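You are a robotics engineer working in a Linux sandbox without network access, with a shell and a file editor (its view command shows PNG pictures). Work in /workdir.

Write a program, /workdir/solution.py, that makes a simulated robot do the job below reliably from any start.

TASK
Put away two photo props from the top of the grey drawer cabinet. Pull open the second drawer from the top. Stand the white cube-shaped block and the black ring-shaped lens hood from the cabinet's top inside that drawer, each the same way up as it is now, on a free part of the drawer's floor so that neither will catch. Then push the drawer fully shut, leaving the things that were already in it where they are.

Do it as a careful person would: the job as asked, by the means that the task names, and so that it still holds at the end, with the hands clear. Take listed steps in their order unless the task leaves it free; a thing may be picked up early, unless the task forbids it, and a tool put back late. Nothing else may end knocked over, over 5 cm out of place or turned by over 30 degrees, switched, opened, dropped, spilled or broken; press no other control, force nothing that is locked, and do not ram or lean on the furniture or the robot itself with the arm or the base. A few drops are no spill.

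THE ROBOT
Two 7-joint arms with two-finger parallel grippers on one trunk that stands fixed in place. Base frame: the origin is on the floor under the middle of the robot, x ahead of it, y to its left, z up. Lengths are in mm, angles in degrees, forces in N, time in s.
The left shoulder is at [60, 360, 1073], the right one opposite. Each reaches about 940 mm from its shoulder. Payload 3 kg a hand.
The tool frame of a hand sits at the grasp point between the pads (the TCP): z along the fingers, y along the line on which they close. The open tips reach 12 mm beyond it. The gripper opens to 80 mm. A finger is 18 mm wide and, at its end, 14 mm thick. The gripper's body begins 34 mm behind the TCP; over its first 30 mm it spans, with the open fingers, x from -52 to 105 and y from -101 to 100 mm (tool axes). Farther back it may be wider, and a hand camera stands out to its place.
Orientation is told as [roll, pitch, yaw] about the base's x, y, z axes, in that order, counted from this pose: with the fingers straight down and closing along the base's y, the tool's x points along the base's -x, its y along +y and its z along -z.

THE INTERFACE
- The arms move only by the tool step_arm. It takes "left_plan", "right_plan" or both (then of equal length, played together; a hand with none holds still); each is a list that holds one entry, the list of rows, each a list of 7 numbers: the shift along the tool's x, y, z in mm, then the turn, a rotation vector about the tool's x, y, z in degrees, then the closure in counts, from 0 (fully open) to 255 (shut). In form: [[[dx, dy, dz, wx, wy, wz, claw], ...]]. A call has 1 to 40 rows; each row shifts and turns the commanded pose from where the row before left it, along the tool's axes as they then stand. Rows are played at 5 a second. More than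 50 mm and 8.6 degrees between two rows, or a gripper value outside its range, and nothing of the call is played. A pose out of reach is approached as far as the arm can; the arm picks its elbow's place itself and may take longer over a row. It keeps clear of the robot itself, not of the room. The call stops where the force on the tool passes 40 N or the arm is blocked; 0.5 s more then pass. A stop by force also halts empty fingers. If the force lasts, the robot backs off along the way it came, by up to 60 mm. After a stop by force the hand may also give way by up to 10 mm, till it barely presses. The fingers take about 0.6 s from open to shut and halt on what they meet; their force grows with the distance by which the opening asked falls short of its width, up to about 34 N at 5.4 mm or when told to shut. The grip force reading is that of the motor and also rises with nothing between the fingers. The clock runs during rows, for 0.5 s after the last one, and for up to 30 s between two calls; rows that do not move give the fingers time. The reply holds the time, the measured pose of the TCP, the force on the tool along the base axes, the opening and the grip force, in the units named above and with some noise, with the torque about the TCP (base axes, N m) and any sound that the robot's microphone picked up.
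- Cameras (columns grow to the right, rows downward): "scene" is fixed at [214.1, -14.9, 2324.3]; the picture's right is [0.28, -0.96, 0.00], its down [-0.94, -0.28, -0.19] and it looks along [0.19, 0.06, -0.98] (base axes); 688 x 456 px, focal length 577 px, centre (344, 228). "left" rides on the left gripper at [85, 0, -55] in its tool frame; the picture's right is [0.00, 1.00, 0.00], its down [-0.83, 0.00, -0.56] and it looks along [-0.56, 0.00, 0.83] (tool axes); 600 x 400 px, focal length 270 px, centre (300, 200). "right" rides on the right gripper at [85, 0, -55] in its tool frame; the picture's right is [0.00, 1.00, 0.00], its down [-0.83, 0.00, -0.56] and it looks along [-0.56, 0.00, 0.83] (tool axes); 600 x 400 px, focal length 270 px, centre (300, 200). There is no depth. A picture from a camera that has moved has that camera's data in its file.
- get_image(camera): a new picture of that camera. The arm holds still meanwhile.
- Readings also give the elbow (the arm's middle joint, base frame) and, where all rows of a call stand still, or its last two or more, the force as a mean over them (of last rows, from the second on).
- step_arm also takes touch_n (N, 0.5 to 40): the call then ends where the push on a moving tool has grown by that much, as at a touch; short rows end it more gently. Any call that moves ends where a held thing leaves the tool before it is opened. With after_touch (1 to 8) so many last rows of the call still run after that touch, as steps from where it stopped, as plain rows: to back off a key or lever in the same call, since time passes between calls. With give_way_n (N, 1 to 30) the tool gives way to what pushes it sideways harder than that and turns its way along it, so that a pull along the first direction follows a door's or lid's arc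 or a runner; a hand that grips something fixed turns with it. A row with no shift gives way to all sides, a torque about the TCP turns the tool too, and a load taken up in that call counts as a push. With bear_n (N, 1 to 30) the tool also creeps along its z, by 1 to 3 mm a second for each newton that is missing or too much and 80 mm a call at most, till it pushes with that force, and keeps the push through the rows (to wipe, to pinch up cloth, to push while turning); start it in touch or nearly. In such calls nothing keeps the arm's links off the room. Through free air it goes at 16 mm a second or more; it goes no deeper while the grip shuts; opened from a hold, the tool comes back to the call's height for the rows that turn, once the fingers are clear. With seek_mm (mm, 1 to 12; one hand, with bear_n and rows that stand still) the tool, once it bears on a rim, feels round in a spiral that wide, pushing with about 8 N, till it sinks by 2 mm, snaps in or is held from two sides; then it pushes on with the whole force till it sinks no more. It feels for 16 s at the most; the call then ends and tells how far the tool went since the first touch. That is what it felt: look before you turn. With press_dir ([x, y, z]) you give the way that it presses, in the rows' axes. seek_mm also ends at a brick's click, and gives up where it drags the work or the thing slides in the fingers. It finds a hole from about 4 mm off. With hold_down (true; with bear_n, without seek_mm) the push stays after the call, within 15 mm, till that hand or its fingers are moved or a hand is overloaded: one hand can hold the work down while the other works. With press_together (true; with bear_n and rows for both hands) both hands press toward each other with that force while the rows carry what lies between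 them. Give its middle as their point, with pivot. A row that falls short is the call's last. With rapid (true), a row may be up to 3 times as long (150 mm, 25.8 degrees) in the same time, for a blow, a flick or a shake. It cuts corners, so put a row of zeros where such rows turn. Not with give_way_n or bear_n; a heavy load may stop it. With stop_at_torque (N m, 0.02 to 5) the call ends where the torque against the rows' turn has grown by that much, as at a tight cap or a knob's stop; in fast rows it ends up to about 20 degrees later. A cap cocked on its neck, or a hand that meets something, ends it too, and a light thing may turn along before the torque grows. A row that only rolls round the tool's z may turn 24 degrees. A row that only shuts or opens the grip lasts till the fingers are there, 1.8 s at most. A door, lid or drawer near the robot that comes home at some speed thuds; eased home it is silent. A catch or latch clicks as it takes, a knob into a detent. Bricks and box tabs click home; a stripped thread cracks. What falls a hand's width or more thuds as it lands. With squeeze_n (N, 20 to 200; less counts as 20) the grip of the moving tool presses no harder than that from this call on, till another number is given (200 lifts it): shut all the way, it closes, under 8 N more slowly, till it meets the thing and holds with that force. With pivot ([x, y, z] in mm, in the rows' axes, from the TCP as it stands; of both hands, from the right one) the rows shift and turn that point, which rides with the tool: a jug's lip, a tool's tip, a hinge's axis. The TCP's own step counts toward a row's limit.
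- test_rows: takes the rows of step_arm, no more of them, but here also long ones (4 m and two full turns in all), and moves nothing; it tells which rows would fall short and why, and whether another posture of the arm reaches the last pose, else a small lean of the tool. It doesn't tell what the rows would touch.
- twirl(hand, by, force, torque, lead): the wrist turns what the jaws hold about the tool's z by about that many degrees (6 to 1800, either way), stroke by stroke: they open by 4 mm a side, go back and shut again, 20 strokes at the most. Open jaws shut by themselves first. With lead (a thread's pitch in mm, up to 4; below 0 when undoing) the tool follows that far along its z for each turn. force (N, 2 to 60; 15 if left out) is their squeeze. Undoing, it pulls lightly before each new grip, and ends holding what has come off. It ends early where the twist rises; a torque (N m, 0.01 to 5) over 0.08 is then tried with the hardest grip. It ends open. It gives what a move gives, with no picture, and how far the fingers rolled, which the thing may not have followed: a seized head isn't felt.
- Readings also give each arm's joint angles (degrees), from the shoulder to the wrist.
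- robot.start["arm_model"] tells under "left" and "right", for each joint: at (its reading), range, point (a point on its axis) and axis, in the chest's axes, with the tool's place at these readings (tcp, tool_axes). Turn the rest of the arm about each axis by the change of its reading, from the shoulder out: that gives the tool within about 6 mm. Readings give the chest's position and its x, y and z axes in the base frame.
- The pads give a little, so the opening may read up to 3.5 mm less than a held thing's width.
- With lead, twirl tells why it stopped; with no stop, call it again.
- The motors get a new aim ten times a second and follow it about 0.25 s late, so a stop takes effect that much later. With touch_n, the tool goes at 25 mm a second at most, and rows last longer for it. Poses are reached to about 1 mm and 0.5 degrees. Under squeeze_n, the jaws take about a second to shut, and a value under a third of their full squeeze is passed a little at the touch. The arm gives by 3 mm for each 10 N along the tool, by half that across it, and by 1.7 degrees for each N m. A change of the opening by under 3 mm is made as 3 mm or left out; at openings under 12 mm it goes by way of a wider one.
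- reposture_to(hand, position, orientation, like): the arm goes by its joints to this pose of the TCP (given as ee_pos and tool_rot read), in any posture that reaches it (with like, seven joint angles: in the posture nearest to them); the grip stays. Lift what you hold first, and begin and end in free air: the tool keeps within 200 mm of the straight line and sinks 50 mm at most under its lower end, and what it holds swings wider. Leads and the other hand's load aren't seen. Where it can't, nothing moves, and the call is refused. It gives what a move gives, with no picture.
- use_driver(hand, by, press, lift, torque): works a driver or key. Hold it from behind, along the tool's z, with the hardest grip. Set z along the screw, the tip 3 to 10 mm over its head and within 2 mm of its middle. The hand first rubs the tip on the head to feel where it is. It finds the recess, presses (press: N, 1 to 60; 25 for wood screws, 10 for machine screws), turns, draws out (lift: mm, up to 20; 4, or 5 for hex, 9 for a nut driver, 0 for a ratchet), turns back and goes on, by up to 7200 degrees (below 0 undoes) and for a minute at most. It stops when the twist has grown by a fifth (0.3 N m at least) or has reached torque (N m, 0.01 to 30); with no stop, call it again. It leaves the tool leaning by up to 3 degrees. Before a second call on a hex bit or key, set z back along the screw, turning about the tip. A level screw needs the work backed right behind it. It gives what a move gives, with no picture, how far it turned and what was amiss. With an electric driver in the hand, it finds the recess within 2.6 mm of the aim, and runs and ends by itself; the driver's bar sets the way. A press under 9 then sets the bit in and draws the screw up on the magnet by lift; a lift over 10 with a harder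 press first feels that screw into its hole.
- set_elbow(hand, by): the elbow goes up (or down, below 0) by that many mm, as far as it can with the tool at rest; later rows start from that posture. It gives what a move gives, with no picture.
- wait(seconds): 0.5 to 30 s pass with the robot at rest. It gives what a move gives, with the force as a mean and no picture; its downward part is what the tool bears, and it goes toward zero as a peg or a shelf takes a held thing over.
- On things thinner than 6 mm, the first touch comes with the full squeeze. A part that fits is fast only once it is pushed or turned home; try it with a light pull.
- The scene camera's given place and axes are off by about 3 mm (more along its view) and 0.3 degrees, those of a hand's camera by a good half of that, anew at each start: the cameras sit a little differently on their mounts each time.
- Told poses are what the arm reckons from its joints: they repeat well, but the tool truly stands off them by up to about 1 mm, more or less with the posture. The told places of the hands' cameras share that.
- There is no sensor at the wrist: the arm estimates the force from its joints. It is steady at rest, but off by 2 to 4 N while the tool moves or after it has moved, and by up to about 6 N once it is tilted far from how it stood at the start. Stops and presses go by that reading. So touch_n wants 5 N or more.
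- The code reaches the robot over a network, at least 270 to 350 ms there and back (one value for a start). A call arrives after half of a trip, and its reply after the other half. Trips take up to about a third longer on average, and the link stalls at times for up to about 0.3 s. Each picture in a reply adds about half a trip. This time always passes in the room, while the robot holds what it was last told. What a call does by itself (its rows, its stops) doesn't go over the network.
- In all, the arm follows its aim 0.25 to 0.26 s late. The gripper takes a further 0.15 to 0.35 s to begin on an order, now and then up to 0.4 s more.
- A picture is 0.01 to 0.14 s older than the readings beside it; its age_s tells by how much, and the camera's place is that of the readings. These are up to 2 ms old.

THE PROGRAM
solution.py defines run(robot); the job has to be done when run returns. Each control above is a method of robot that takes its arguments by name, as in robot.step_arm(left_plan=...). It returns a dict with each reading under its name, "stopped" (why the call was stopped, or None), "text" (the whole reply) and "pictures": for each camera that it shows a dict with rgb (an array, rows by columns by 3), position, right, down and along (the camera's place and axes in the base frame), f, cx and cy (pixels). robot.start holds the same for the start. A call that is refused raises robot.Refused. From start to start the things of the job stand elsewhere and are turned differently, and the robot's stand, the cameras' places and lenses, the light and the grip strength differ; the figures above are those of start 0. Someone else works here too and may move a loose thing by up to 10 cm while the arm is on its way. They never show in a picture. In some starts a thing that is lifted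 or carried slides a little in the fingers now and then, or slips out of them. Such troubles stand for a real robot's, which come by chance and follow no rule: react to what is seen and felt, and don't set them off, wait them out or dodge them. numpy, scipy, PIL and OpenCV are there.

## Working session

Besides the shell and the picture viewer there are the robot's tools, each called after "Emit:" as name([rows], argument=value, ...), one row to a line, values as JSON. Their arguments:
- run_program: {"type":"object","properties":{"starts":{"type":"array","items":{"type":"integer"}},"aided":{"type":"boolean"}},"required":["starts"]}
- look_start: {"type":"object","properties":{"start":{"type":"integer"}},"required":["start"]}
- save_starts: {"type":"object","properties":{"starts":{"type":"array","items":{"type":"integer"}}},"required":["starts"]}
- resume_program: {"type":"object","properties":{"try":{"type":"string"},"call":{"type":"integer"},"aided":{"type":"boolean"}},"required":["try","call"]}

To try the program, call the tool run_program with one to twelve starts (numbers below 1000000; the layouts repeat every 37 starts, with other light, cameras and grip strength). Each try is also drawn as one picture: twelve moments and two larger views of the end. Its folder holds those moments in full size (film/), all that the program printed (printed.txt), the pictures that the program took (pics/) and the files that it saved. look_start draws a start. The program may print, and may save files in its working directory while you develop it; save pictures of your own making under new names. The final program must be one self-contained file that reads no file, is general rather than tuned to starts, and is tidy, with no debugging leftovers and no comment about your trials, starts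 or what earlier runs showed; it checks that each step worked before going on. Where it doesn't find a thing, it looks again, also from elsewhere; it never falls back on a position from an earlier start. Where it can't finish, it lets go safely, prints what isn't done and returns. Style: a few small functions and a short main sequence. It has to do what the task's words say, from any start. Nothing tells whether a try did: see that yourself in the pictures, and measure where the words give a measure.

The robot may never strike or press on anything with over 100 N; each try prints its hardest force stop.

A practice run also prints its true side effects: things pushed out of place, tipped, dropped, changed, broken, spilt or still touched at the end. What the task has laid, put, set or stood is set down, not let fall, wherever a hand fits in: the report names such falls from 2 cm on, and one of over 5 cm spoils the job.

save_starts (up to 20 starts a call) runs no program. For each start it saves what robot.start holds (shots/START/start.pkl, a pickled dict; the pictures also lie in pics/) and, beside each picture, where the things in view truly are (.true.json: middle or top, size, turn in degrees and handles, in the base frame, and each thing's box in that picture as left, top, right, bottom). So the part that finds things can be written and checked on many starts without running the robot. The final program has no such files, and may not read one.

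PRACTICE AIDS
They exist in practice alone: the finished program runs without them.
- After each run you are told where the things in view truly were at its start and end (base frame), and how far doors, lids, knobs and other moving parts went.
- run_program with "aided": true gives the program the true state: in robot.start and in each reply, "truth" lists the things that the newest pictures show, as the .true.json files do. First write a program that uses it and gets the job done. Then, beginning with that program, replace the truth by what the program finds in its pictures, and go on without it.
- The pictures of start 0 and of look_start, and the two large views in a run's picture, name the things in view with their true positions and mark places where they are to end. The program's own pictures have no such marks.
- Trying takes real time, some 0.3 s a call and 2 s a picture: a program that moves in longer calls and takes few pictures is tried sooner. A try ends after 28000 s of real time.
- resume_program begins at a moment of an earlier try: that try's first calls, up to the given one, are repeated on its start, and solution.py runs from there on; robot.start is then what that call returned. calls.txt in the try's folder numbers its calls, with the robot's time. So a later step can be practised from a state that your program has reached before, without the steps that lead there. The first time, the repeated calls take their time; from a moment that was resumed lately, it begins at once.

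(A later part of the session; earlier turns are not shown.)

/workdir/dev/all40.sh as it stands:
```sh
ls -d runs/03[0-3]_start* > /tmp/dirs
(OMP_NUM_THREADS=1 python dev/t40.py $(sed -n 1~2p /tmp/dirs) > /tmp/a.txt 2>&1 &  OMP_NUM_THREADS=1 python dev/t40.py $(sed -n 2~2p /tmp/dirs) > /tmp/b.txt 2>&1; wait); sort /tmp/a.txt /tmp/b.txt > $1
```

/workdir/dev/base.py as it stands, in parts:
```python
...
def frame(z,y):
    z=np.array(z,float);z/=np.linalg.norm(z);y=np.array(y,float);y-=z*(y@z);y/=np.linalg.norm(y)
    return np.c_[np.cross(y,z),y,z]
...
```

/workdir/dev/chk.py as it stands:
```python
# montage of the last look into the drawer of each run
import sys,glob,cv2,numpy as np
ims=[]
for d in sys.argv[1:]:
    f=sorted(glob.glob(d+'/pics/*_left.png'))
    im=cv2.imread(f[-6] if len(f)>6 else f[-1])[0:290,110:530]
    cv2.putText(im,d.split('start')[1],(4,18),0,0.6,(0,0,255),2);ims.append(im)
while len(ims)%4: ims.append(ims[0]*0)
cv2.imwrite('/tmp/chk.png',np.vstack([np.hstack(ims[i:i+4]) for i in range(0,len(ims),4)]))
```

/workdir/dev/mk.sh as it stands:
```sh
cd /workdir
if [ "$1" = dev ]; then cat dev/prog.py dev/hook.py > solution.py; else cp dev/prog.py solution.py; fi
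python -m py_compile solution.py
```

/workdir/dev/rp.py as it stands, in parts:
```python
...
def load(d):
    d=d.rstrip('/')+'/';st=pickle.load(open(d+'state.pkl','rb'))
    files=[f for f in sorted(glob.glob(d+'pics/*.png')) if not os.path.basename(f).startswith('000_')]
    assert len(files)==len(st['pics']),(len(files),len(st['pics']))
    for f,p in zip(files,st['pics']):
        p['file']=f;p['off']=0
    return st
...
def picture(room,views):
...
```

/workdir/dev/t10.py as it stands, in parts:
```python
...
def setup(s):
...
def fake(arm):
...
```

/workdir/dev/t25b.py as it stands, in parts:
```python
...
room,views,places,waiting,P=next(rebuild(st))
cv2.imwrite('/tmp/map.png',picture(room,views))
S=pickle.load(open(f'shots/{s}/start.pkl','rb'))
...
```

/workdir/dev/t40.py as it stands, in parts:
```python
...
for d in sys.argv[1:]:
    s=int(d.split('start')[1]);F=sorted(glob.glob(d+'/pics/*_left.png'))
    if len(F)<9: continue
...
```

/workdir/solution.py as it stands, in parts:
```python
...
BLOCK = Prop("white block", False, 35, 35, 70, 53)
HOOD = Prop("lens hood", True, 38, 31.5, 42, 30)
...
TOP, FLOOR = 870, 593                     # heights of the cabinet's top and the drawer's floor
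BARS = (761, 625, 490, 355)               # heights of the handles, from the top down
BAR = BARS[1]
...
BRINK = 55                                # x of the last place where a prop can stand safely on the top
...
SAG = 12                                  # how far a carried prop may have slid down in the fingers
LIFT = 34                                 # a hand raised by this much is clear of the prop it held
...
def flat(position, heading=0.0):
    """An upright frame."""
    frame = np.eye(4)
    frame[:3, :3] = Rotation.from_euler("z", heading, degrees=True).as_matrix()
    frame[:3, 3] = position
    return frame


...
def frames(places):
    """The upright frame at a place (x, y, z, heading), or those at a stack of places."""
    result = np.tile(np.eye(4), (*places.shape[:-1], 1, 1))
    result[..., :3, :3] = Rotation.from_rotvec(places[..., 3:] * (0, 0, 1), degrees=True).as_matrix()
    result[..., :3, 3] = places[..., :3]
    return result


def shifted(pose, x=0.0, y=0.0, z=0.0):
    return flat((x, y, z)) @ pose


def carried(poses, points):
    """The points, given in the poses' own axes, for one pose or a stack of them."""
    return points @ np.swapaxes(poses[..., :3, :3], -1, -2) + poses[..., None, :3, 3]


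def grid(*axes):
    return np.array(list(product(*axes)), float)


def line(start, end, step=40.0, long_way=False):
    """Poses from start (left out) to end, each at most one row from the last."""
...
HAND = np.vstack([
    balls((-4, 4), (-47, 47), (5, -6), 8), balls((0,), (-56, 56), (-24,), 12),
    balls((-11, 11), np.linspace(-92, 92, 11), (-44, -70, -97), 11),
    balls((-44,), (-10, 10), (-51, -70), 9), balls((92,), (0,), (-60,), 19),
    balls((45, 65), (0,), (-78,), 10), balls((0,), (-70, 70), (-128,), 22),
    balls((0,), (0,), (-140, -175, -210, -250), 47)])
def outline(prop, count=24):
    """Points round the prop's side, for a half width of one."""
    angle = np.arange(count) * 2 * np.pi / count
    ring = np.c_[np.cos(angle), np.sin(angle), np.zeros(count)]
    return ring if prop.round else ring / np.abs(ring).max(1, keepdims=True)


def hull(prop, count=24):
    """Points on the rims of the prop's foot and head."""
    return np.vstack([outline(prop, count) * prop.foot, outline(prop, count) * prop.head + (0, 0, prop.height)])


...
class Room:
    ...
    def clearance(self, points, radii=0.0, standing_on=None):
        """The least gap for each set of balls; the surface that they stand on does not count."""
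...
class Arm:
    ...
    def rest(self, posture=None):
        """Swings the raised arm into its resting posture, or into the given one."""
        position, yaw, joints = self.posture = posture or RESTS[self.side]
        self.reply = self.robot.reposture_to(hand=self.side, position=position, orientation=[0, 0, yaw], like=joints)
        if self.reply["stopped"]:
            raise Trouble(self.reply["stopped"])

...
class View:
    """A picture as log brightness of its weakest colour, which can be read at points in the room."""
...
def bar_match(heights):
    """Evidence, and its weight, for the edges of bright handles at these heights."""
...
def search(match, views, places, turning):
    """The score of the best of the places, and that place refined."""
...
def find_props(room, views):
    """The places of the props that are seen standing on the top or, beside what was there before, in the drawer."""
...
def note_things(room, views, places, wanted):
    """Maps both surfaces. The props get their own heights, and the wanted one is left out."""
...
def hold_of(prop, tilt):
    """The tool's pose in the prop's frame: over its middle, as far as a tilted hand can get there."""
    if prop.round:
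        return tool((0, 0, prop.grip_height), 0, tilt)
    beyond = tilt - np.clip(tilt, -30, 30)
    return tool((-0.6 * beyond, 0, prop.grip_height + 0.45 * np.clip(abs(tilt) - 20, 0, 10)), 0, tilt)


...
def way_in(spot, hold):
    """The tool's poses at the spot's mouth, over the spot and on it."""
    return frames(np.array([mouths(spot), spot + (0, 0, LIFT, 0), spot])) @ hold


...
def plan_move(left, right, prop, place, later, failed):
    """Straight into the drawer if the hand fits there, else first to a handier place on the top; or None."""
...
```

Emit:
resume_program(try="runs/032_start3035", call=42, aided=true)

```text
start 3035: the program ran to its end; ended at 96 s after 2 calls; force stops 0; side effects: display block tipped; square display block was let fall 3 cm into its place; picture: runs/035_start3035/film.png
truly, at the start (base frame, mm): second gear cabinet drawer middle [805.0, 310.0, 609.0], slid to 0.0 (shut 0.0, open 445.0); square display block middle [807.0, 62.0, 905.0], turned 151.0 degrees; fifty-five millimetre lens hood middle [942.0, 457.0, 891.0], turned 9.0 degrees; grey card middle [697.0, 371.0, 871.0], turned -51.0 degrees; short spare divider middle [871.0, 169.0, 887.0], turned 52.0 degrees; pencil middle [840.0, 588.0, 959.0], turned 105.0 degrees
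truly, at the end (base frame, mm): second gear cabinet drawer middle [524.0, 29.0, 609.0], slid to 398.2 (shut 0.0, open 445.0); square display block middle [847.0, 102.0, 919.0], turned 168.0 degrees; second gear cabinet drawer inside top [569.0, 74.0, 593.0], turned -45.0 degrees; fifty-five millimetre lens hood middle [942.0, 457.0, 891.0], turned 9.0 degrees; short spare divider middle [875.0, 182.0, 888.0], turned 76.0 degrees; grey card middle [697.0, 371.0, 871.0], turned -51.0 degrees; top gear cabinet drawer middle [805.0, 310.0, 744.0], slid to 0.0 (shut 0.0, open 445.0); short spare divider middle [1016.0, 315.0, 887.0], turned 19.0 degrees; sixty-seven millimetre lens hood middle [582.0, 6.0, 618.0], turned -135.0 degrees; rear lens cap middle [661.0, -74.0, 598.0], turned -135.0 degrees
truly, parts that move: second gear cabinet drawer slides from 0 (shut) to 445 (open) mm: 0 at the start, 0 to 398.2 on the way, 398.2 at the end; top gear cabinet drawer slides from 0 (shut) to 445 (open) mm: 0 at the start, 0 to 0 on the way, 0 at the end; third gear cabinet drawer slides from 0 (shut) to 445 (open) mm: 0 at the start, 0 to 0 on the way, 0 at the end; bottom gear cabinet drawer slides from 0 (shut) to 445 (open) mm: 0 at the start, 0 to 0 on the way, 0 at the end
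{'stopped': 'stopped in row 7 (left hand): the held thing left the tool; the commanded pose is now the measured one', 'time_s': 95.2, 'left_ee_pos': [769.7, 97.4, 993.9], 'left_tool_rot': [-0.3, -30.0, -11.7], 'left_contact_force': [-0.7, -0.3, -0.4], 'left_wrist_torque': [0.03, -0.01, 0.13], 'left_finger_gap': 0.0, 'left_finger_force': 27.9, 'left_joint angles': [55.9, 37.2, -39.9, 97.5, 35.8, 26.1, -12.3], 'left_elbow': [239.1, 190.0, 1285.9]}
[{'name': 'square display block', 'centre': [847.0, 102.0, 919.0], 'size': [70.0, 70.0, 70.0], 'yaw': 168.0, 'tilt': 53, 'foot_top_z': [870.0, 968.0]}, {'name': 'short spare divider', 'centre': [875.0, 182.0, 888.0], 'size': [37.0, 120.0, 94.0], 'yaw': 76.0, 'tilt': 91, 'foot_top_z': [867.0, 908.0]}, {'name': 'short spare divider', 'centre': [1016.0, 315.0, 887.0], 'size': [37.0, 120.0, 94.0], 'yaw': 19.0, 'tilt': 89, 'foot_top_z': [866.0, 908.0]}]
[{'name': 'square display block', 'centre': [847.0, 102.0, 919.0], 'size': [70.0, 70.0, 70.0], 'yaw': 168.0, 'tilt': 53, 'foot_top_z': [870.0, 968.0]}, {'name': 'short spare divider', 'centre': [875.0, 182.0, 888.0], 'size': [37.0, 120.0, 94.0], 'yaw': 76.0, 'tilt': 91, 'foot_top_z': [867.0, 908.0]}, {'name': 'short spare divider', 'centre': [1016.0, 315.0, 887.0], 'size': [37.0, 120.0, 94.0], 'yaw': 19.0, 'tilt': 89, 'foot_top_z': [866.0, 908.0]}]
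```

```bash
cd /workdir; sh dev/mk.sh; ls runs | tail -2; ls runs/035*/pics
```

```text
034_start3035
035_start3035
058_left.json
058_left.png
059_scene.json
059_scene.png
```

```bash
cd /workdir; cat > dev/t41.py <<'E'
import sys;sys.path.insert(0,'dev')
from t10 import *
import rp
ims=[]
for d in sys.argv[1:]:
    s=int(d.split('start')[1]);F=sorted(glob.glob(d+'/pics/*_left.png'))
    room,L,R,pl,H=setup(s%37);fake(L);fake(R);R.rest();L.rest()
    V=lambda i:View(geo.load(F[i]),room.frame)
    room.frame=room.frame@frames(search(bar_match(BARS),[V(2)],grid(np.arange(-20,21,4),(-10,0,10),[0],[0]),0.4)[1])
    room.pulled=-search(bar_match([BAR]),[V(4)],grid(np.arange(-420,-320,4),(-10,0,10),[0],[0]),0.4)[1][0]
    views={FLOOR:[V(5),V(6)],TOP:[V(7),V(8)]}
    pl=find_props(room,views);note_things(room,views,pl,BLOCK)
    im=rp.picture(room,views)[:,400:640];cv2.putText(im,str(s),(3,220),0,0.5,(255,255,255));ims.append(im)
    plan=plan_move(L,R,BLOCK,pl[BLOCK],HOOD,[]);hold=hold_of(BLOCK,plan.tilt);lifted=shifted(frames(plan.place)@hold,z=LIFT)
    end=flat((BRINK,plan.spot[1],TOP+LIFT),plan.spot[3])@hold if plan.spot[2]==FLOOR else way_in(plan.spot,hold)[0]
    fine=line(lifted,end,10);load=carried(np.linalg.inv(hold),np.vstack([hull(BLOCK),outline(BLOCK)*35-(0,0,SAG)]))
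    h=room.clearance(carried(fine,HAND[:,:3]),HAND[:,3]);l=room.clearance(carried(fine,load))
    print(s,plan.tilt,plan.place,plan.spot,'\n hand',h.round().astype(int),'\n load',l.round().astype(int))
while len(ims)%5: ims.append(ims[0]*0)
cv2.imwrite('/tmp/map.png',cv2.resize(np.vstack([np.hstack(ims[i:i+5]) for i in range(0,len(ims),5)]),None,fx=1.4,fy=1.4))
E
python dev/t41.py runs/030_start3001 runs/030_start3010 runs/031_start3015 runs/031_start3018 runs/031_start3020 runs/031_start3022 runs/032_start3025 runs/032_start3033 runs/032_start3035 runs/032_start3028
```

```text
3001 0 [ 49.8 131.3 870.  297.6] [-73.9  92.  593.   20. ] 
 hand [43 39 36 35 34 34 34 36 39 41 46] 
 load [21 21 22 20 17 12  7  4  0  0  0]
3010 46 [ 134.7 -266.2  870.   286.2] [255.   30.  870.  256.2] 
 hand [15 17 19 21 16 15 17 20 13  8  7  6  6  6  6  7 10 15 21 31 38 37 36 35 35 35 36 37 39 43 47 48 48] 
 load [20 10  2  0  0  0  0  0  0  0  0  0  0  0  0  0  2  0  0  0  2  0  7  8 10 13 15 18 20 21 22 22 22]
3015 30 [  58.5 -189.7  870.   290.7] [-73.8  92.  593.   20. ] 
 hand [37 39 43 47 53 60 65 70 76 77 77 77 77 77 77 77 77 77 77 77 77 77 77 77 77 77 77 77 77] 
 load [11  7  2  0  9 16 22 22 22 22 22 22 22 22 22 22 22 22 22 22 22 22 22 22 22 22 22 22 22]
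3018 20 [  69.2 -165.   870.   271.2] [-51.  72. 593.  20.] 
 hand [34 33 34 38 42 51 59 68 73 73 73 73 73 73 73 73 73 73 73 73 73 73 73 73] 
 load [15 16 13 10  5 11 22 22 22 22 22 22 22 22 22 22 22 22 22 22 22 22 22 22]
3020 10 [ 44.5  79.  870.  301. ] [-61.2  72.  593.   20. ] 
 hand [37 38 41 42 45 49 52 55 59 64] 
 load [22 20 15 15 11  9 10 15 17 21]
3022 -46 [ 184.4 -252.7  870.   154.1] [ 80.    5.  870.  184.1] 
 hand [37 37 37 37 37 37 38 40 40 37 37 38 38 39 40 40 42 47 52 58 63 65 69 73 77 77 77 77] 
 load [ 2  0  0  0  0  0  0  0  0  0  0  0  0  0  0  0  2  2  4  8 12 22 22 22 22 22 22 22]
3025 30 [  51.5 -158.   870.   296.9] [-75.8  92.  593.   20. ] 
 hand [37 39 44 49 57 66 70 70 69 68 69 70 72 77 77 77 77 77 77 77 77 77 77 77 77 77] 
 load [ 6  0  0  2  4  8 15 20 22 22 22 22 22 22 22 22 22 22 22 22 22 22 22 22 22 22]
3033 30 [  47.1 -207.3  870.   294.8] [-71.7  92.  593.   20. ] 
 hand [54 53 52 54 57 58 49 43 38 35 35 35 35 35 35 35 35 36 37 36 35 35 35 35 35 35 36 39 43 49] 
 load [22 22 22 22 22 22 22 21 14  9  2  0  0  0  0  0  0  0  0  0  0  0  0  0  0 10 20 22 22 22]
3035 30 [  54.8 -176.3  870.   285.8] [-73.5  92.  593.   20. ] 
 hand [37 38 42 48 51 56 62 70 77 77 77 77 77 77 77 77 77 77 77 77 77 77 77 77 77 77 77] 
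 load [15 11  5  0  8 16 22 22 22 22 22 22 22 22 22 22 22 22 22 22 22 22 22 22 22 22 22]
3028 30 [  42.  -187.7  870.   313.1] [-72.6  92.  593.   20. ] 
 hand [57 63 67 72 77 77 77 77 77 77 77 77 77 77 77 77 77 77 77 77 77 77 77 77 77 77 77 77 77] 
 load [22 22 22 22 22 22 22 22 22 22 22 22 22 22 22 22 22 22 22 22 22 22 22 22 22 22 22 22 22]
```

View /tmp/map.png

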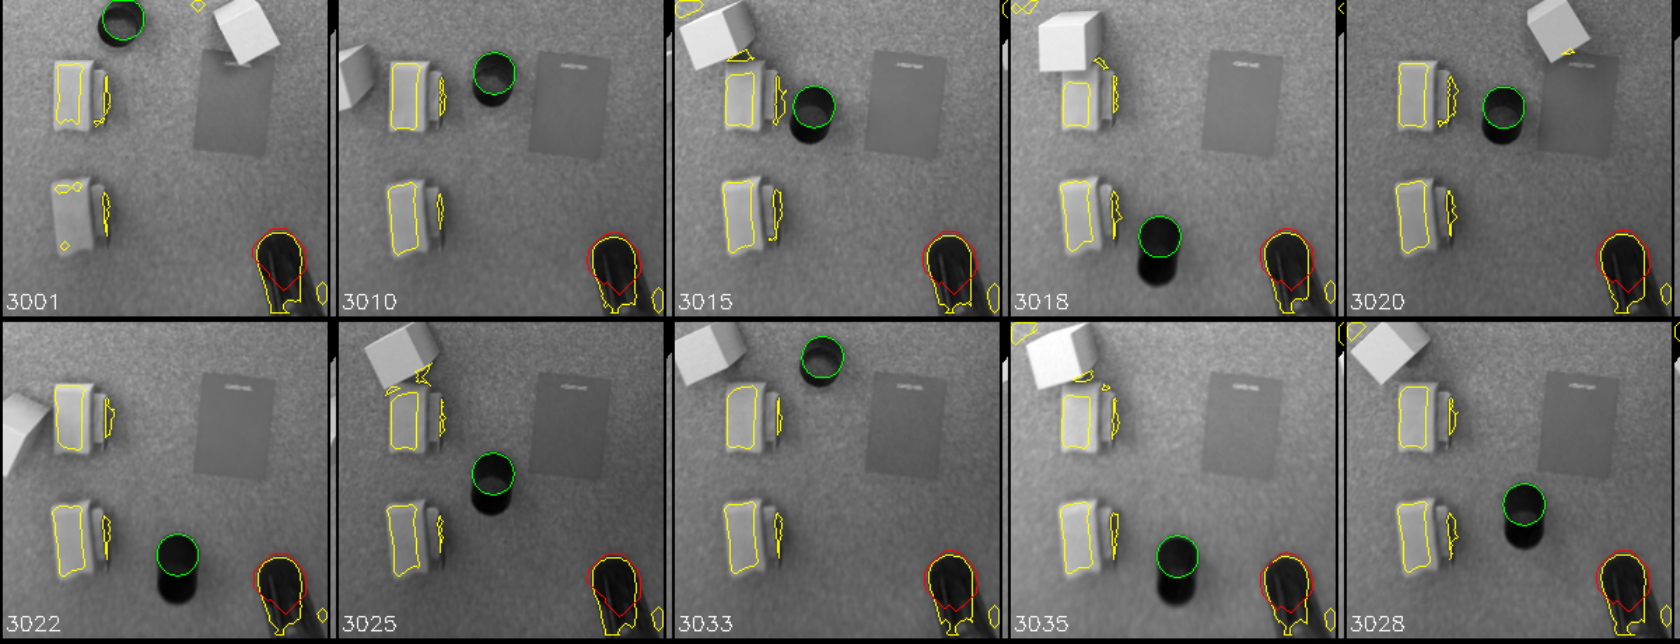

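```bash
cd /workdir; sh dev/mk.sh; cmp solution.py runs/030_start3000/solution.py && echo "same file as the sweep"
```

```text
same file as the sweep
```

Emit:
run_program(starts=[3037,3038,3039,3040,3041,3042,3043,3044,3045,3046,3047,3048])

```text
start 3037: the program ran to its end; ended at 247 s after 98 calls; force stops 0; side effects: none; picture: runs/036_start3037/film.png
truly, at the start (base frame, mm): second gear cabinet drawer middle [911.0, 275.0, 609.0], slid to 0.0 (shut 0.0, open 445.0); square display block middle [867.0, 51.0, 905.0], turned -150.0 degrees; fifty-five millimetre lens hood middle [897.0, 239.0, 891.0], turned -163.0 degrees; grey card middle [803.0, 336.0, 871.0], turned -51.0 degrees
truly, at the end (base frame, mm): second gear cabinet drawer middle [911.0, 275.0, 609.0], slid to -0.0 (shut 0.0, open 445.0)
truly, parts that move: second gear cabinet drawer slides from 0 (shut) to 445 (open) mm: 0 at the start, 0 to 399.9 on the way, -0 at the end; top gear cabinet drawer slides from 0 (shut) to 445 (open) mm: 0 at the start, 0 to 0 on the way, 0 at the end; third gear cabinet drawer slides from 0 (shut) to 445 (open) mm: 0 at the start, 0 to 0 on the way, 0 at the end; bottom gear cabinet drawer slides from 0 (shut) to 445 (open) mm: 0 at the start, 0 to 0 on the way, 0 at the end

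start 3038: the program ran to its end; ended at 254 s after 98 calls; force stops 0; side effects: none; picture: runs/036_start3038/film.png
truly, at the start (base frame, mm): second gear cabinet drawer middle [841.0, 275.0, 609.0], slid to 0.0 (shut 0.0, open 445.0); square display block middle [620.0, 238.0, 905.0], turned 73.0 degrees; fifty-five millimetre lens hood middle [764.0, 91.0, 891.0], turned -82.0 degrees; grey card middle [732.0, 336.0, 871.0], turned -51.0 degrees
truly, at the end (base frame, mm): second gear cabinet drawer middle [841.0, 275.0, 609.0], slid to 0.0 (shut 0.0, open 445.0)
truly, parts that move: second gear cabinet drawer slides from 0 (shut) to 445 (open) mm: 0 at the start, 0 to 399 on the way, 0 at the end; top gear cabinet drawer slides from 0 (shut) to 445 (open) mm: 0 at the start, 0 to 0 on the way, 0 at the end; third gear cabinet drawer slides from 0 (shut) to 445 (open) mm: 0 at the start, 0 to 0 on the way, 0 at the end; bottom gear cabinet drawer slides from 0 (shut) to 445 (open) mm: 0 at the start, 0 to 0 on the way, 0 at the end

start 3039: the program ran to its end; ended at 252 s after 99 calls; force stops 0; side effects: none; picture: runs/036_start3039/film.png
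truly, at the start (base frame, mm): second gear cabinet drawer middle [841.0, 205.0, 609.0], slid to 0.0 (shut 0.0, open 445.0); square display block middle [680.0, 98.0, 905.0], turned 14.0 degrees; fifty-five millimetre lens hood middle [887.0, 322.0, 891.0], turned -29.0 degrees; grey card middle [732.0, 265.0, 871.0], turned -51.0 degrees; boxed flash middle [484.0, 668.0, 1177.0], turned -42.0 degrees
truly, at the end (base frame, mm): second gear cabinet drawer middle [841.0, 205.0, 609.0], slid to -0.0 (shut 0.0, open 445.0); boxed flash middle [484.0, 668.0, 1177.0], turned -42.0 degrees
truly, parts that move: second gear cabinet drawer slides from 0 (shut) to 445 (open) mm: 0 at the start, 0 to 391.2 on the way, -0 at the end; top gear cabinet drawer slides from 0 (shut) to 445 (open) mm: 0 at the start, 0 to 0 on the way, 0 at the end; third gear cabinet drawer slides from 0 (shut) to 445 (open) mm: 0 at the start, 0 to 0 on the way, 0 at the end; bottom gear cabinet drawer slides from 0 (shut) to 445 (open) mm: 0 at the start, 0 to 0 on the way, 0 at the end

start 3040: the program ran to its end; ended at 267 s after 98 calls; force stops 0; side effects: none; picture: runs/036_start3040/film.png
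truly, at the start (base frame, mm): second gear cabinet drawer middle [805.0, 310.0, 609.0], slid to 0.0 (shut 0.0, open 445.0); square display block middle [592.0, 269.0, 905.0], turned 38.0 degrees; fifty-five millimetre lens hood middle [950.0, 431.0, 891.0], turned 166.0 degrees; grey card middle [697.0, 371.0, 871.0], turned -51.0 degrees; pen middle [811.0, 600.0, 945.0], turned 46.0 degrees; pencil middle [840.0, 588.0, 959.0], turned 105.0 degrees
truly, at the end (base frame, mm): second gear cabinet drawer middle [805.0, 310.0, 609.0], slid to -0.0 (shut 0.0, open 445.0)
truly, parts that move: second gear cabinet drawer slides from 0 (shut) to 445 (open) mm: 0 at the start, 0 to 396.8 on the way, -0 at the end; top gear cabinet drawer slides from 0 (shut) to 445 (open) mm: 0 at the start, 0 to 0 on the way, 0 at the end; third gear cabinet drawer slides from 0 (shut) to 445 (open) mm: 0 at the start, 0 to 0 on the way, 0 at the end; bottom gear cabinet drawer slides from 0 (shut) to 445 (open) mm: 0 at the start, 0 to 0 on the way, 0 at the end

start 3041: the program ran to its end; ended at 290 s after 118 calls; force stops 0; side effects: none; picture: runs/036_start3041/film.png
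truly, at the start (base frame, mm): second gear cabinet drawer middle [841.0, 346.0, 609.0], slid to 0.0 (shut 0.0, open 445.0); square display block middle [897.0, 358.0, 905.0], turned -127.0 degrees; fifty-five millimetre lens hood middle [821.0, 520.0, 891.0], turned 48.0 degrees; grey card middle [732.0, 407.0, 871.0], turned -51.0 degrees
truly, at the end (base frame, mm): second gear cabinet drawer middle [841.0, 346.0, 609.0], slid to -0.0 (shut 0.0, open 445.0)
truly, parts that move: second gear cabinet drawer slides from 0 (shut) to 445 (open) mm: 0 at the start, 0 to 397.9 on the way, -0 at the end; top gear cabinet drawer slides from 0 (shut) to 445 (open) mm: 0 at the start, 0 to 0 on the way, 0 at the end; third gear cabinet drawer slides from 0 (shut) to 445 (open) mm: 0 at the start, 0 to 0 on the way, 0 at the end; bottom gear cabinet drawer slides from 0 (shut) to 445 (open) mm: 0 at the start, 0 to 0 on the way, 0 at the end
lens hood: it slipped out of the fingers

start 3042: the program ran to its end; ended at 247 s after 98 calls; force stops 0; side effects: none; picture: runs/036_start3042/film.png
truly, at the start (base frame, mm): second gear cabinet drawer middle [841.0, 275.0, 609.0], slid to 0.0 (shut 0.0, open 445.0); square display block middle [660.0, 197.0, 905.0], turned -73.0 degrees; fifty-five millimetre lens hood middle [931.0, 439.0, 891.0], turned 78.0 degrees; grey card middle [732.0, 336.0, 871.0], turned -51.0 degrees; boxed flash middle [484.0, 739.0, 1177.0], turned -42.0 degrees; pen middle [846.0, 564.0, 945.0], turned 46.0 degrees; pen middle [839.0, 590.0, 945.0], turned -16.0 degrees; pencil middle [875.0, 553.0, 959.0], turned 105.0 degrees; pencil middle [858.0, 614.0, 959.0], turned -74.0 degrees; pen pot middle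 [867.0, 584.0, 919.0], turned -135.0 degrees
truly, at the end (base frame, mm): second gear cabinet drawer middle [841.0, 275.0, 609.0], slid to -0.0 (shut 0.0, open 445.0)
truly, parts that move: second gear cabinet drawer slides from 0 (shut) to 445 (open) mm: 0 at the start, 0 to 398.2 on the way, -0 at the end; top gear cabinet drawer slides from 0 (shut) to 445 (open) mm: 0 at the start, 0 to 0 on the way, 0 at the end; third gear cabinet drawer slides from 0 (shut) to 445 (open) mm: 0 at the start, 0 to 0 on the way, 0 at the end; bottom gear cabinet drawer slides from 0 (shut) to 445 (open) mm: 0 at the start, 0 to 0 on the way, 0 at the end

start 3043: the program ran to its end; ended at 262 s after 98 calls; force stops 0; side effects: none; picture: runs/036_start3043/film.png
truly, at the start (base frame, mm): second gear cabinet drawer middle [805.0, 311.0, 609.0], slid to 0.0 (shut 0.0, open 445.0); square display block middle [776.0, 248.0, 905.0], turned -122.0 degrees; fifty-five millimetre lens hood middle [860.0, 431.0, 891.0], turned 122.0 degrees; grey card middle [696.0, 371.0, 871.0], turned -51.0 degrees; pen middle [811.0, 600.0, 945.0], turned 46.0 degrees; pencil middle [840.0, 588.0, 959.0], turned 105.0 degrees
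truly, at the end (base frame, mm): second gear cabinet drawer middle [805.0, 311.0, 609.0], slid to -0.0 (shut 0.0, open 445.0)
truly, parts that move: second gear cabinet drawer slides from 0 (shut) to 445 (open) mm: 0 at the start, 0 to 399.5 on the way, -0 at the end; top gear cabinet drawer slides from 0 (shut) to 445 (open) mm: 0 at the start, 0 to 0 on the way, 0 at the end; third gear cabinet drawer slides from 0 (shut) to 445 (open) mm: 0 at the start, 0 to 0 on the way, 0 at the end; bottom gear cabinet drawer slides from 0 (shut) to 445 (open) mm: 0 at the start, 0 to 0 on the way, 0 at the end

start 3044: the program ran to its end; ended at 261 s after 98 calls; force stops 0; side effects: none; picture: runs/036_start3044/film.png
truly, at the start (base frame, mm): second gear cabinet drawer middle [841.0, 275.0, 609.0], slid to 0.0 (shut 0.0, open 445.0); square display block middle [802.0, 48.0, 905.0], turned 146.0 degrees; fifty-five millimetre lens hood middle [835.0, 463.0, 891.0], turned -38.0 degrees; grey card middle [732.0, 336.0, 871.0], turned -51.0 degrees
truly, at the end (base frame, mm): second gear cabinet drawer middle [841.0, 275.0, 609.0], slid to -0.0 (shut 0.0, open 445.0)
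truly, parts that move: second gear cabinet drawer slides from 0 (shut) to 445 (open) mm: 0 at the start, 0 to 398 on the way, -0 at the end; top gear cabinet drawer slides from 0 (shut) to 445 (open) mm: 0 at the start, 0 to 0 on the way, 0 at the end; third gear cabinet drawer slides from 0 (shut) to 445 (open) mm: 0 at the start, 0 to 0 on the way, 0 at the end; bottom gear cabinet drawer slides from 0 (shut) to 445 (open) mm: 0 at the start, 0 to 0 on the way, 0 at the end

start 3045: the program ran to its end; ended at 244 s after 101 calls; force stops 0; side effects: none; picture: runs/036_start3045/film.png
truly, at the start (base frame, mm): second gear cabinet drawer middle [805.0, 240.0, 609.0], slid to 0.0 (shut 0.0, open 445.0); square display block middle [597.0, 192.0, 905.0], turned 123.0 degrees; fifty-five millimetre lens hood middle [854.0, 277.0, 891.0], turned 45.0 degrees; grey card middle [696.0, 301.0, 871.0], turned -51.0 degrees
truly, at the end (base frame, mm): second gear cabinet drawer middle [805.0, 240.0, 609.0], slid to -0.0 (shut 0.0, open 445.0)
truly, parts that move: second gear cabinet drawer slides from 0 (shut) to 445 (open) mm: 0 at the start, 0 to 368.2 on the way, -0 at the end; top gear cabinet drawer slides from 0 (shut) to 445 (open) mm: 0 at the start, 0 to 0 on the way, 0 at the end; third gear cabinet drawer slides from 0 (shut) to 445 (open) mm: 0 at the start, 0 to 0 on the way, 0 at the end; bottom gear cabinet drawer slides from 0 (shut) to 445 (open) mm: 0 at the start, 0 to 0 on the way, 0 at the end

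start 3046: the program ran to its end; ended at 303 s after 119 calls; force stops 0; side effects: none; picture: runs/036_start3046/film.png
truly, at the start (base frame, mm): second gear cabinet drawer middle [841.0, 275.0, 609.0], slid to 0.0 (shut 0.0, open 445.0); square display block middle [726.0, 145.0, 905.0], turned -85.0 degrees; fifty-five millimetre lens hood middle [963.0, 462.0, 891.0], turned 55.0 degrees; grey card middle [732.0, 336.0, 871.0], turned -51.0 degrees; boxed flash middle [484.0, 739.0, 1177.0], turned -42.0 degrees; pen middle [846.0, 564.0, 945.0], turned 46.0 degrees
truly, at the end (base frame, mm): second gear cabinet drawer middle [841.0, 275.0, 609.0], slid to 0.0 (shut 0.0, open 445.0)
truly, parts that move: second gear cabinet drawer slides from 0 (shut) to 445 (open) mm: 0 at the start, 0 to 398.3 on the way, 0 at the end; top gear cabinet drawer slides from 0 (shut) to 445 (open) mm: 0 at the start, 0 to 0 on the way, 0 at the end; third gear cabinet drawer slides from 0 (shut) to 445 (open) mm: 0 at the start, 0 to 0 on the way, 0 at the end; bottom gear cabinet drawer slides from 0 (shut) to 445 (open) mm: 0 at the start, 0 to 0 on the way, 0 at the end

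start 3047: the program ran to its end; ended at 389 s after 159 calls; force stops 0; side effects: none; picture: runs/036_start3047/film.png
truly, at the start (base frame, mm): second gear cabinet drawer middle [805.0, 311.0, 609.0], slid to 0.0 (shut 0.0, open 445.0); square display block middle [923.0, 54.0, 905.0], turned -119.0 degrees; fifty-five millimetre lens hood middle [751.0, 238.0, 891.0], turned 71.0 degrees; grey card middle [696.0, 371.0, 871.0], turned -51.0 degrees
truly, at the end (base frame, mm): second gear cabinet drawer middle [805.0, 311.0, 609.0], slid to 0.0 (shut 0.0, open 445.0)
truly, parts that move: second gear cabinet drawer slides from 0 (shut) to 445 (open) mm: 0 at the start, 0 to 396.8 on the way, 0 at the end; top gear cabinet drawer slides from 0 (shut) to 445 (open) mm: 0 at the start, 0 to 0 on the way, 0 at the end; third gear cabinet drawer slides from 0 (shut) to 445 (open) mm: 0 at the start, 0 to 0 on the way, 0 at the end; bottom gear cabinet drawer slides from 0 (shut) to 445 (open) mm: 0 at the start, 0 to 0 on the way, 0 at the end
lens hood: it slipped out of the fingers
lens hood: it slipped out of the fingers

start 3048: the program ran to its end; ended at 246 s after 101 calls; force stops 0; side effects: none; picture: runs/036_start3048/film.png
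truly, at the start (base frame, mm): second gear cabinet drawer middle [805.0, 240.0, 609.0], slid to 0.0 (shut 0.0, open 445.0); square display block middle [848.0, -43.0, 905.0], turned -127.0 degrees; fifty-five millimetre lens hood middle [929.0, 359.0, 891.0], turned 28.0 degrees; grey card middle [696.0, 301.0, 871.0], turned -51.0 degrees; pen middle [811.0, 529.0, 945.0], turned 46.0 degrees; pencil middle [840.0, 517.0, 959.0], turned 105.0 degrees; pen middle [803.0, 555.0, 945.0], turned -16.0 degrees; pencil middle [823.0, 579.0, 959.0], turned -74.0 degrees; pen middle [858.0, 540.0, 945.0], turned 163.0 degrees; boxed flash middle [449.0, 704.0, 1177.0], turned -42.0 degrees; marker pen middle [845.0, 558.0, 941.0], turned -28.0 degrees
truly, at the end (base frame, mm): second gear cabinet drawer middle [805.0, 240.0, 609.0], slid to -0.0 (shut 0.0, open 445.0)
truly, parts that move: second gear cabinet drawer slides from 0 (shut) to 445 (open) mm: 0 at the start, 0 to 369.2 on the way, -0 at the end; top gear cabinet drawer slides from 0 (shut) to 445 (open) mm: 0 at the start, 0 to 0 on the way, 0 at the end; third gear cabinet drawer slides from 0 (shut) to 445 (open) mm: 0 at the start, 0 to 0 on the way, 0 at the end; bottom gear cabinet drawer slides from 0 (shut) to 445 (open) mm: 0 at the start, 0 to 0 on the way, 0 at the end
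```

```bash
cd /workdir; python dev/chk.py runs/036_start*; cmp solution.py runs/036_start3048/solution.py && echo same; grep -c slipped runs/03[0-36]_start*/printed.txt | grep -v ":0"
python - <<'E'
import glob,cv2,numpy as np
rows=[]
for d in ('032_start3031','032_start3032','033_start3036','036_start3041','036_start3047'):
    f=sorted(glob.glob(f'/workdir/runs/{d}/pics/*_left.png'))
    tops=f[7:-2:5]
    ims=[cv2.imread(x)[20:290,150:470] for x in tops[-5:-1]]
    cv2.putText(ims[0],d[-4:],(4,18),0,0.6,(0,0,255),2)
    while len(ims)<4: ims.append(ims[0]*0)
    rows.append(np.hstack(ims))
cv2.imwrite('/tmp/s.png',np.vstack(rows))
E
```

```text
same
runs/030_start3005/printed.txt:1
runs/031_start3014/printed.txt:1
runs/031_start3022/printed.txt:1
runs/032_start3031/printed.txt:1
runs/032_start3032/printed.txt:1
runs/032_start3035/printed.txt:1
runs/033_start3036/printed.txt:1
runs/036_start3041/printed.txt:1
runs/036_start3047/printed.txt:2
```

View /tmp/chk.png

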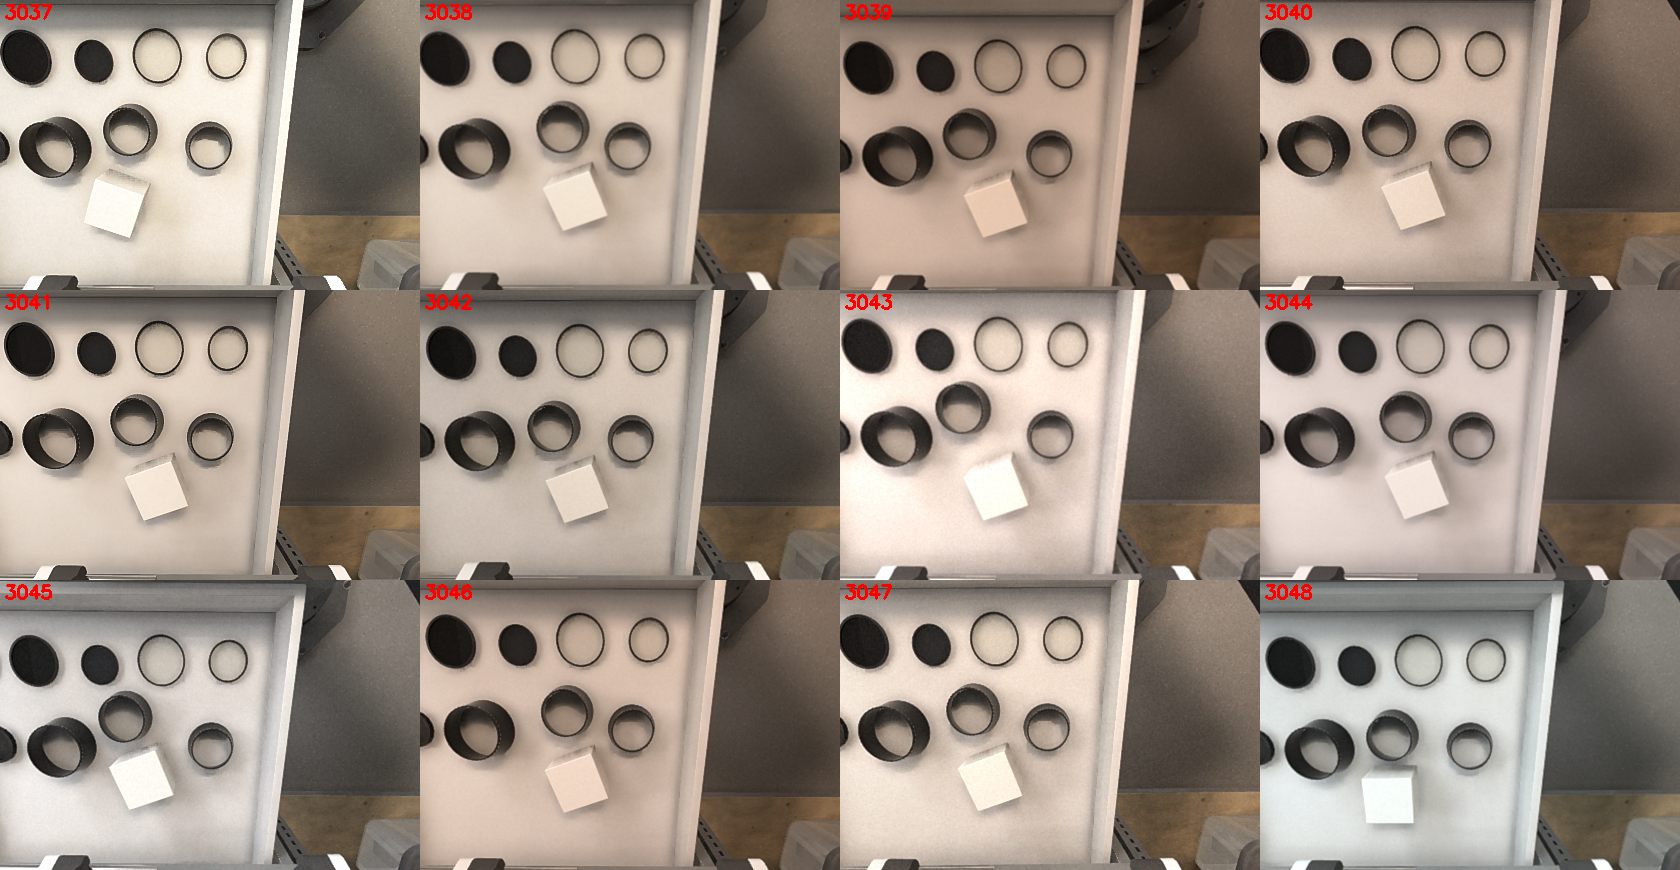

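View /tmp/s.png

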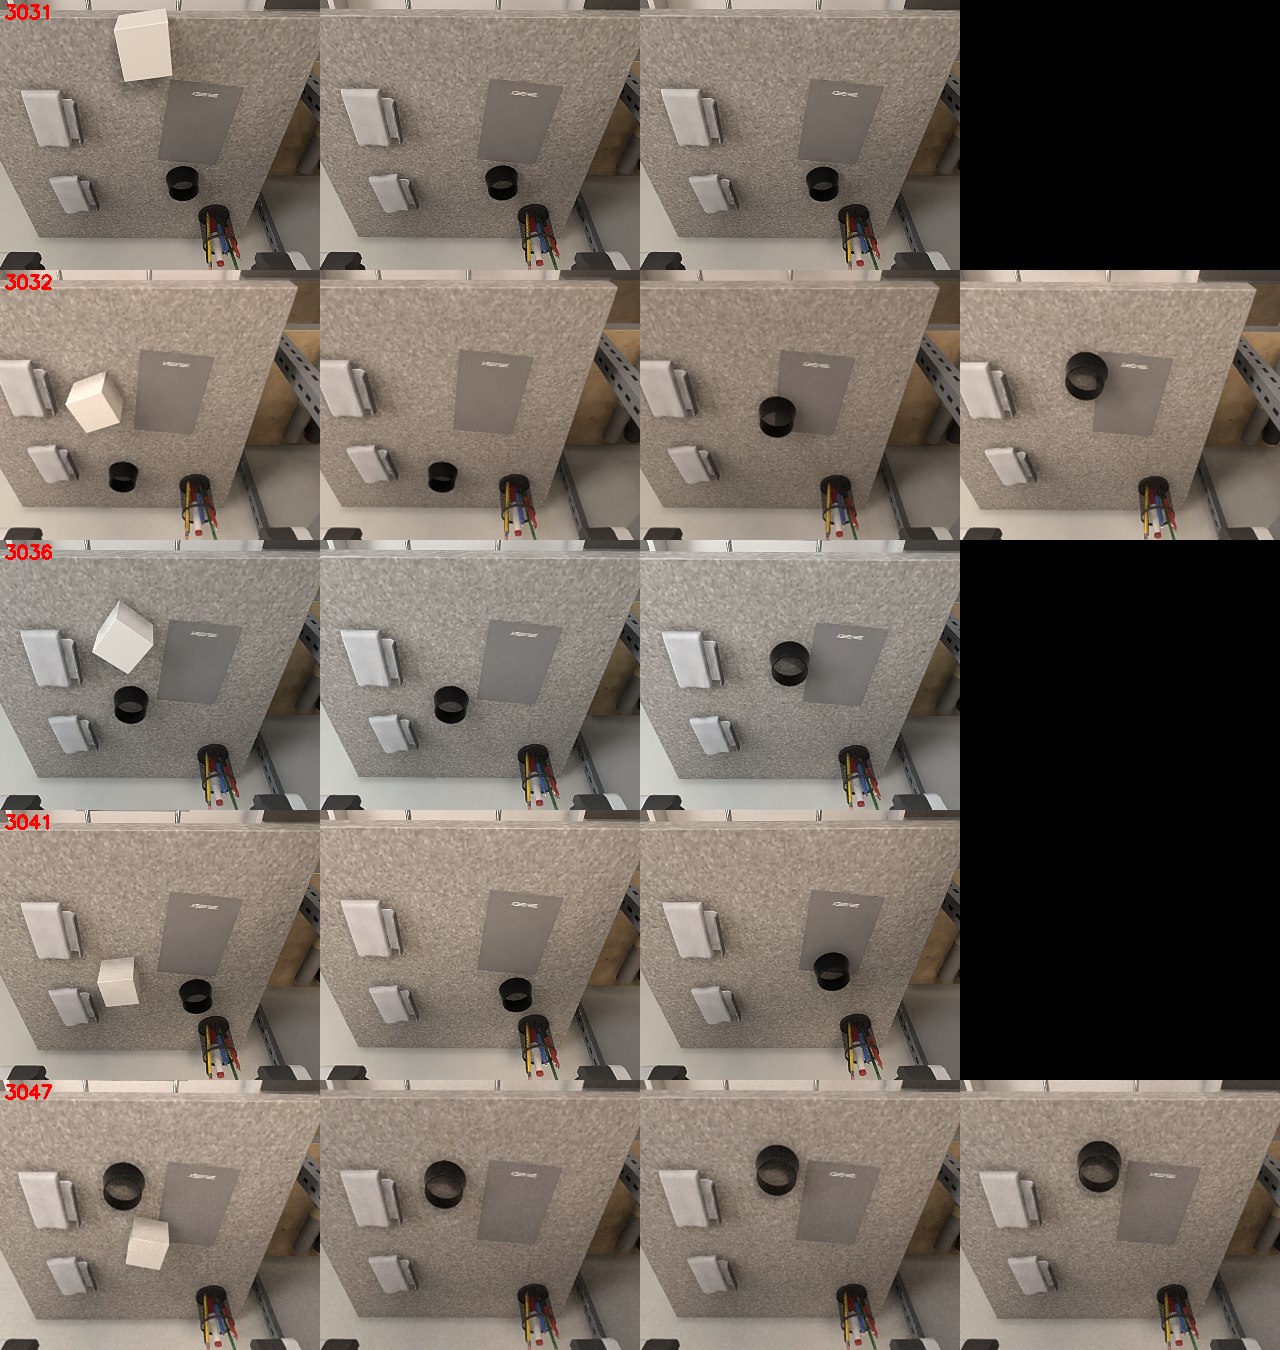

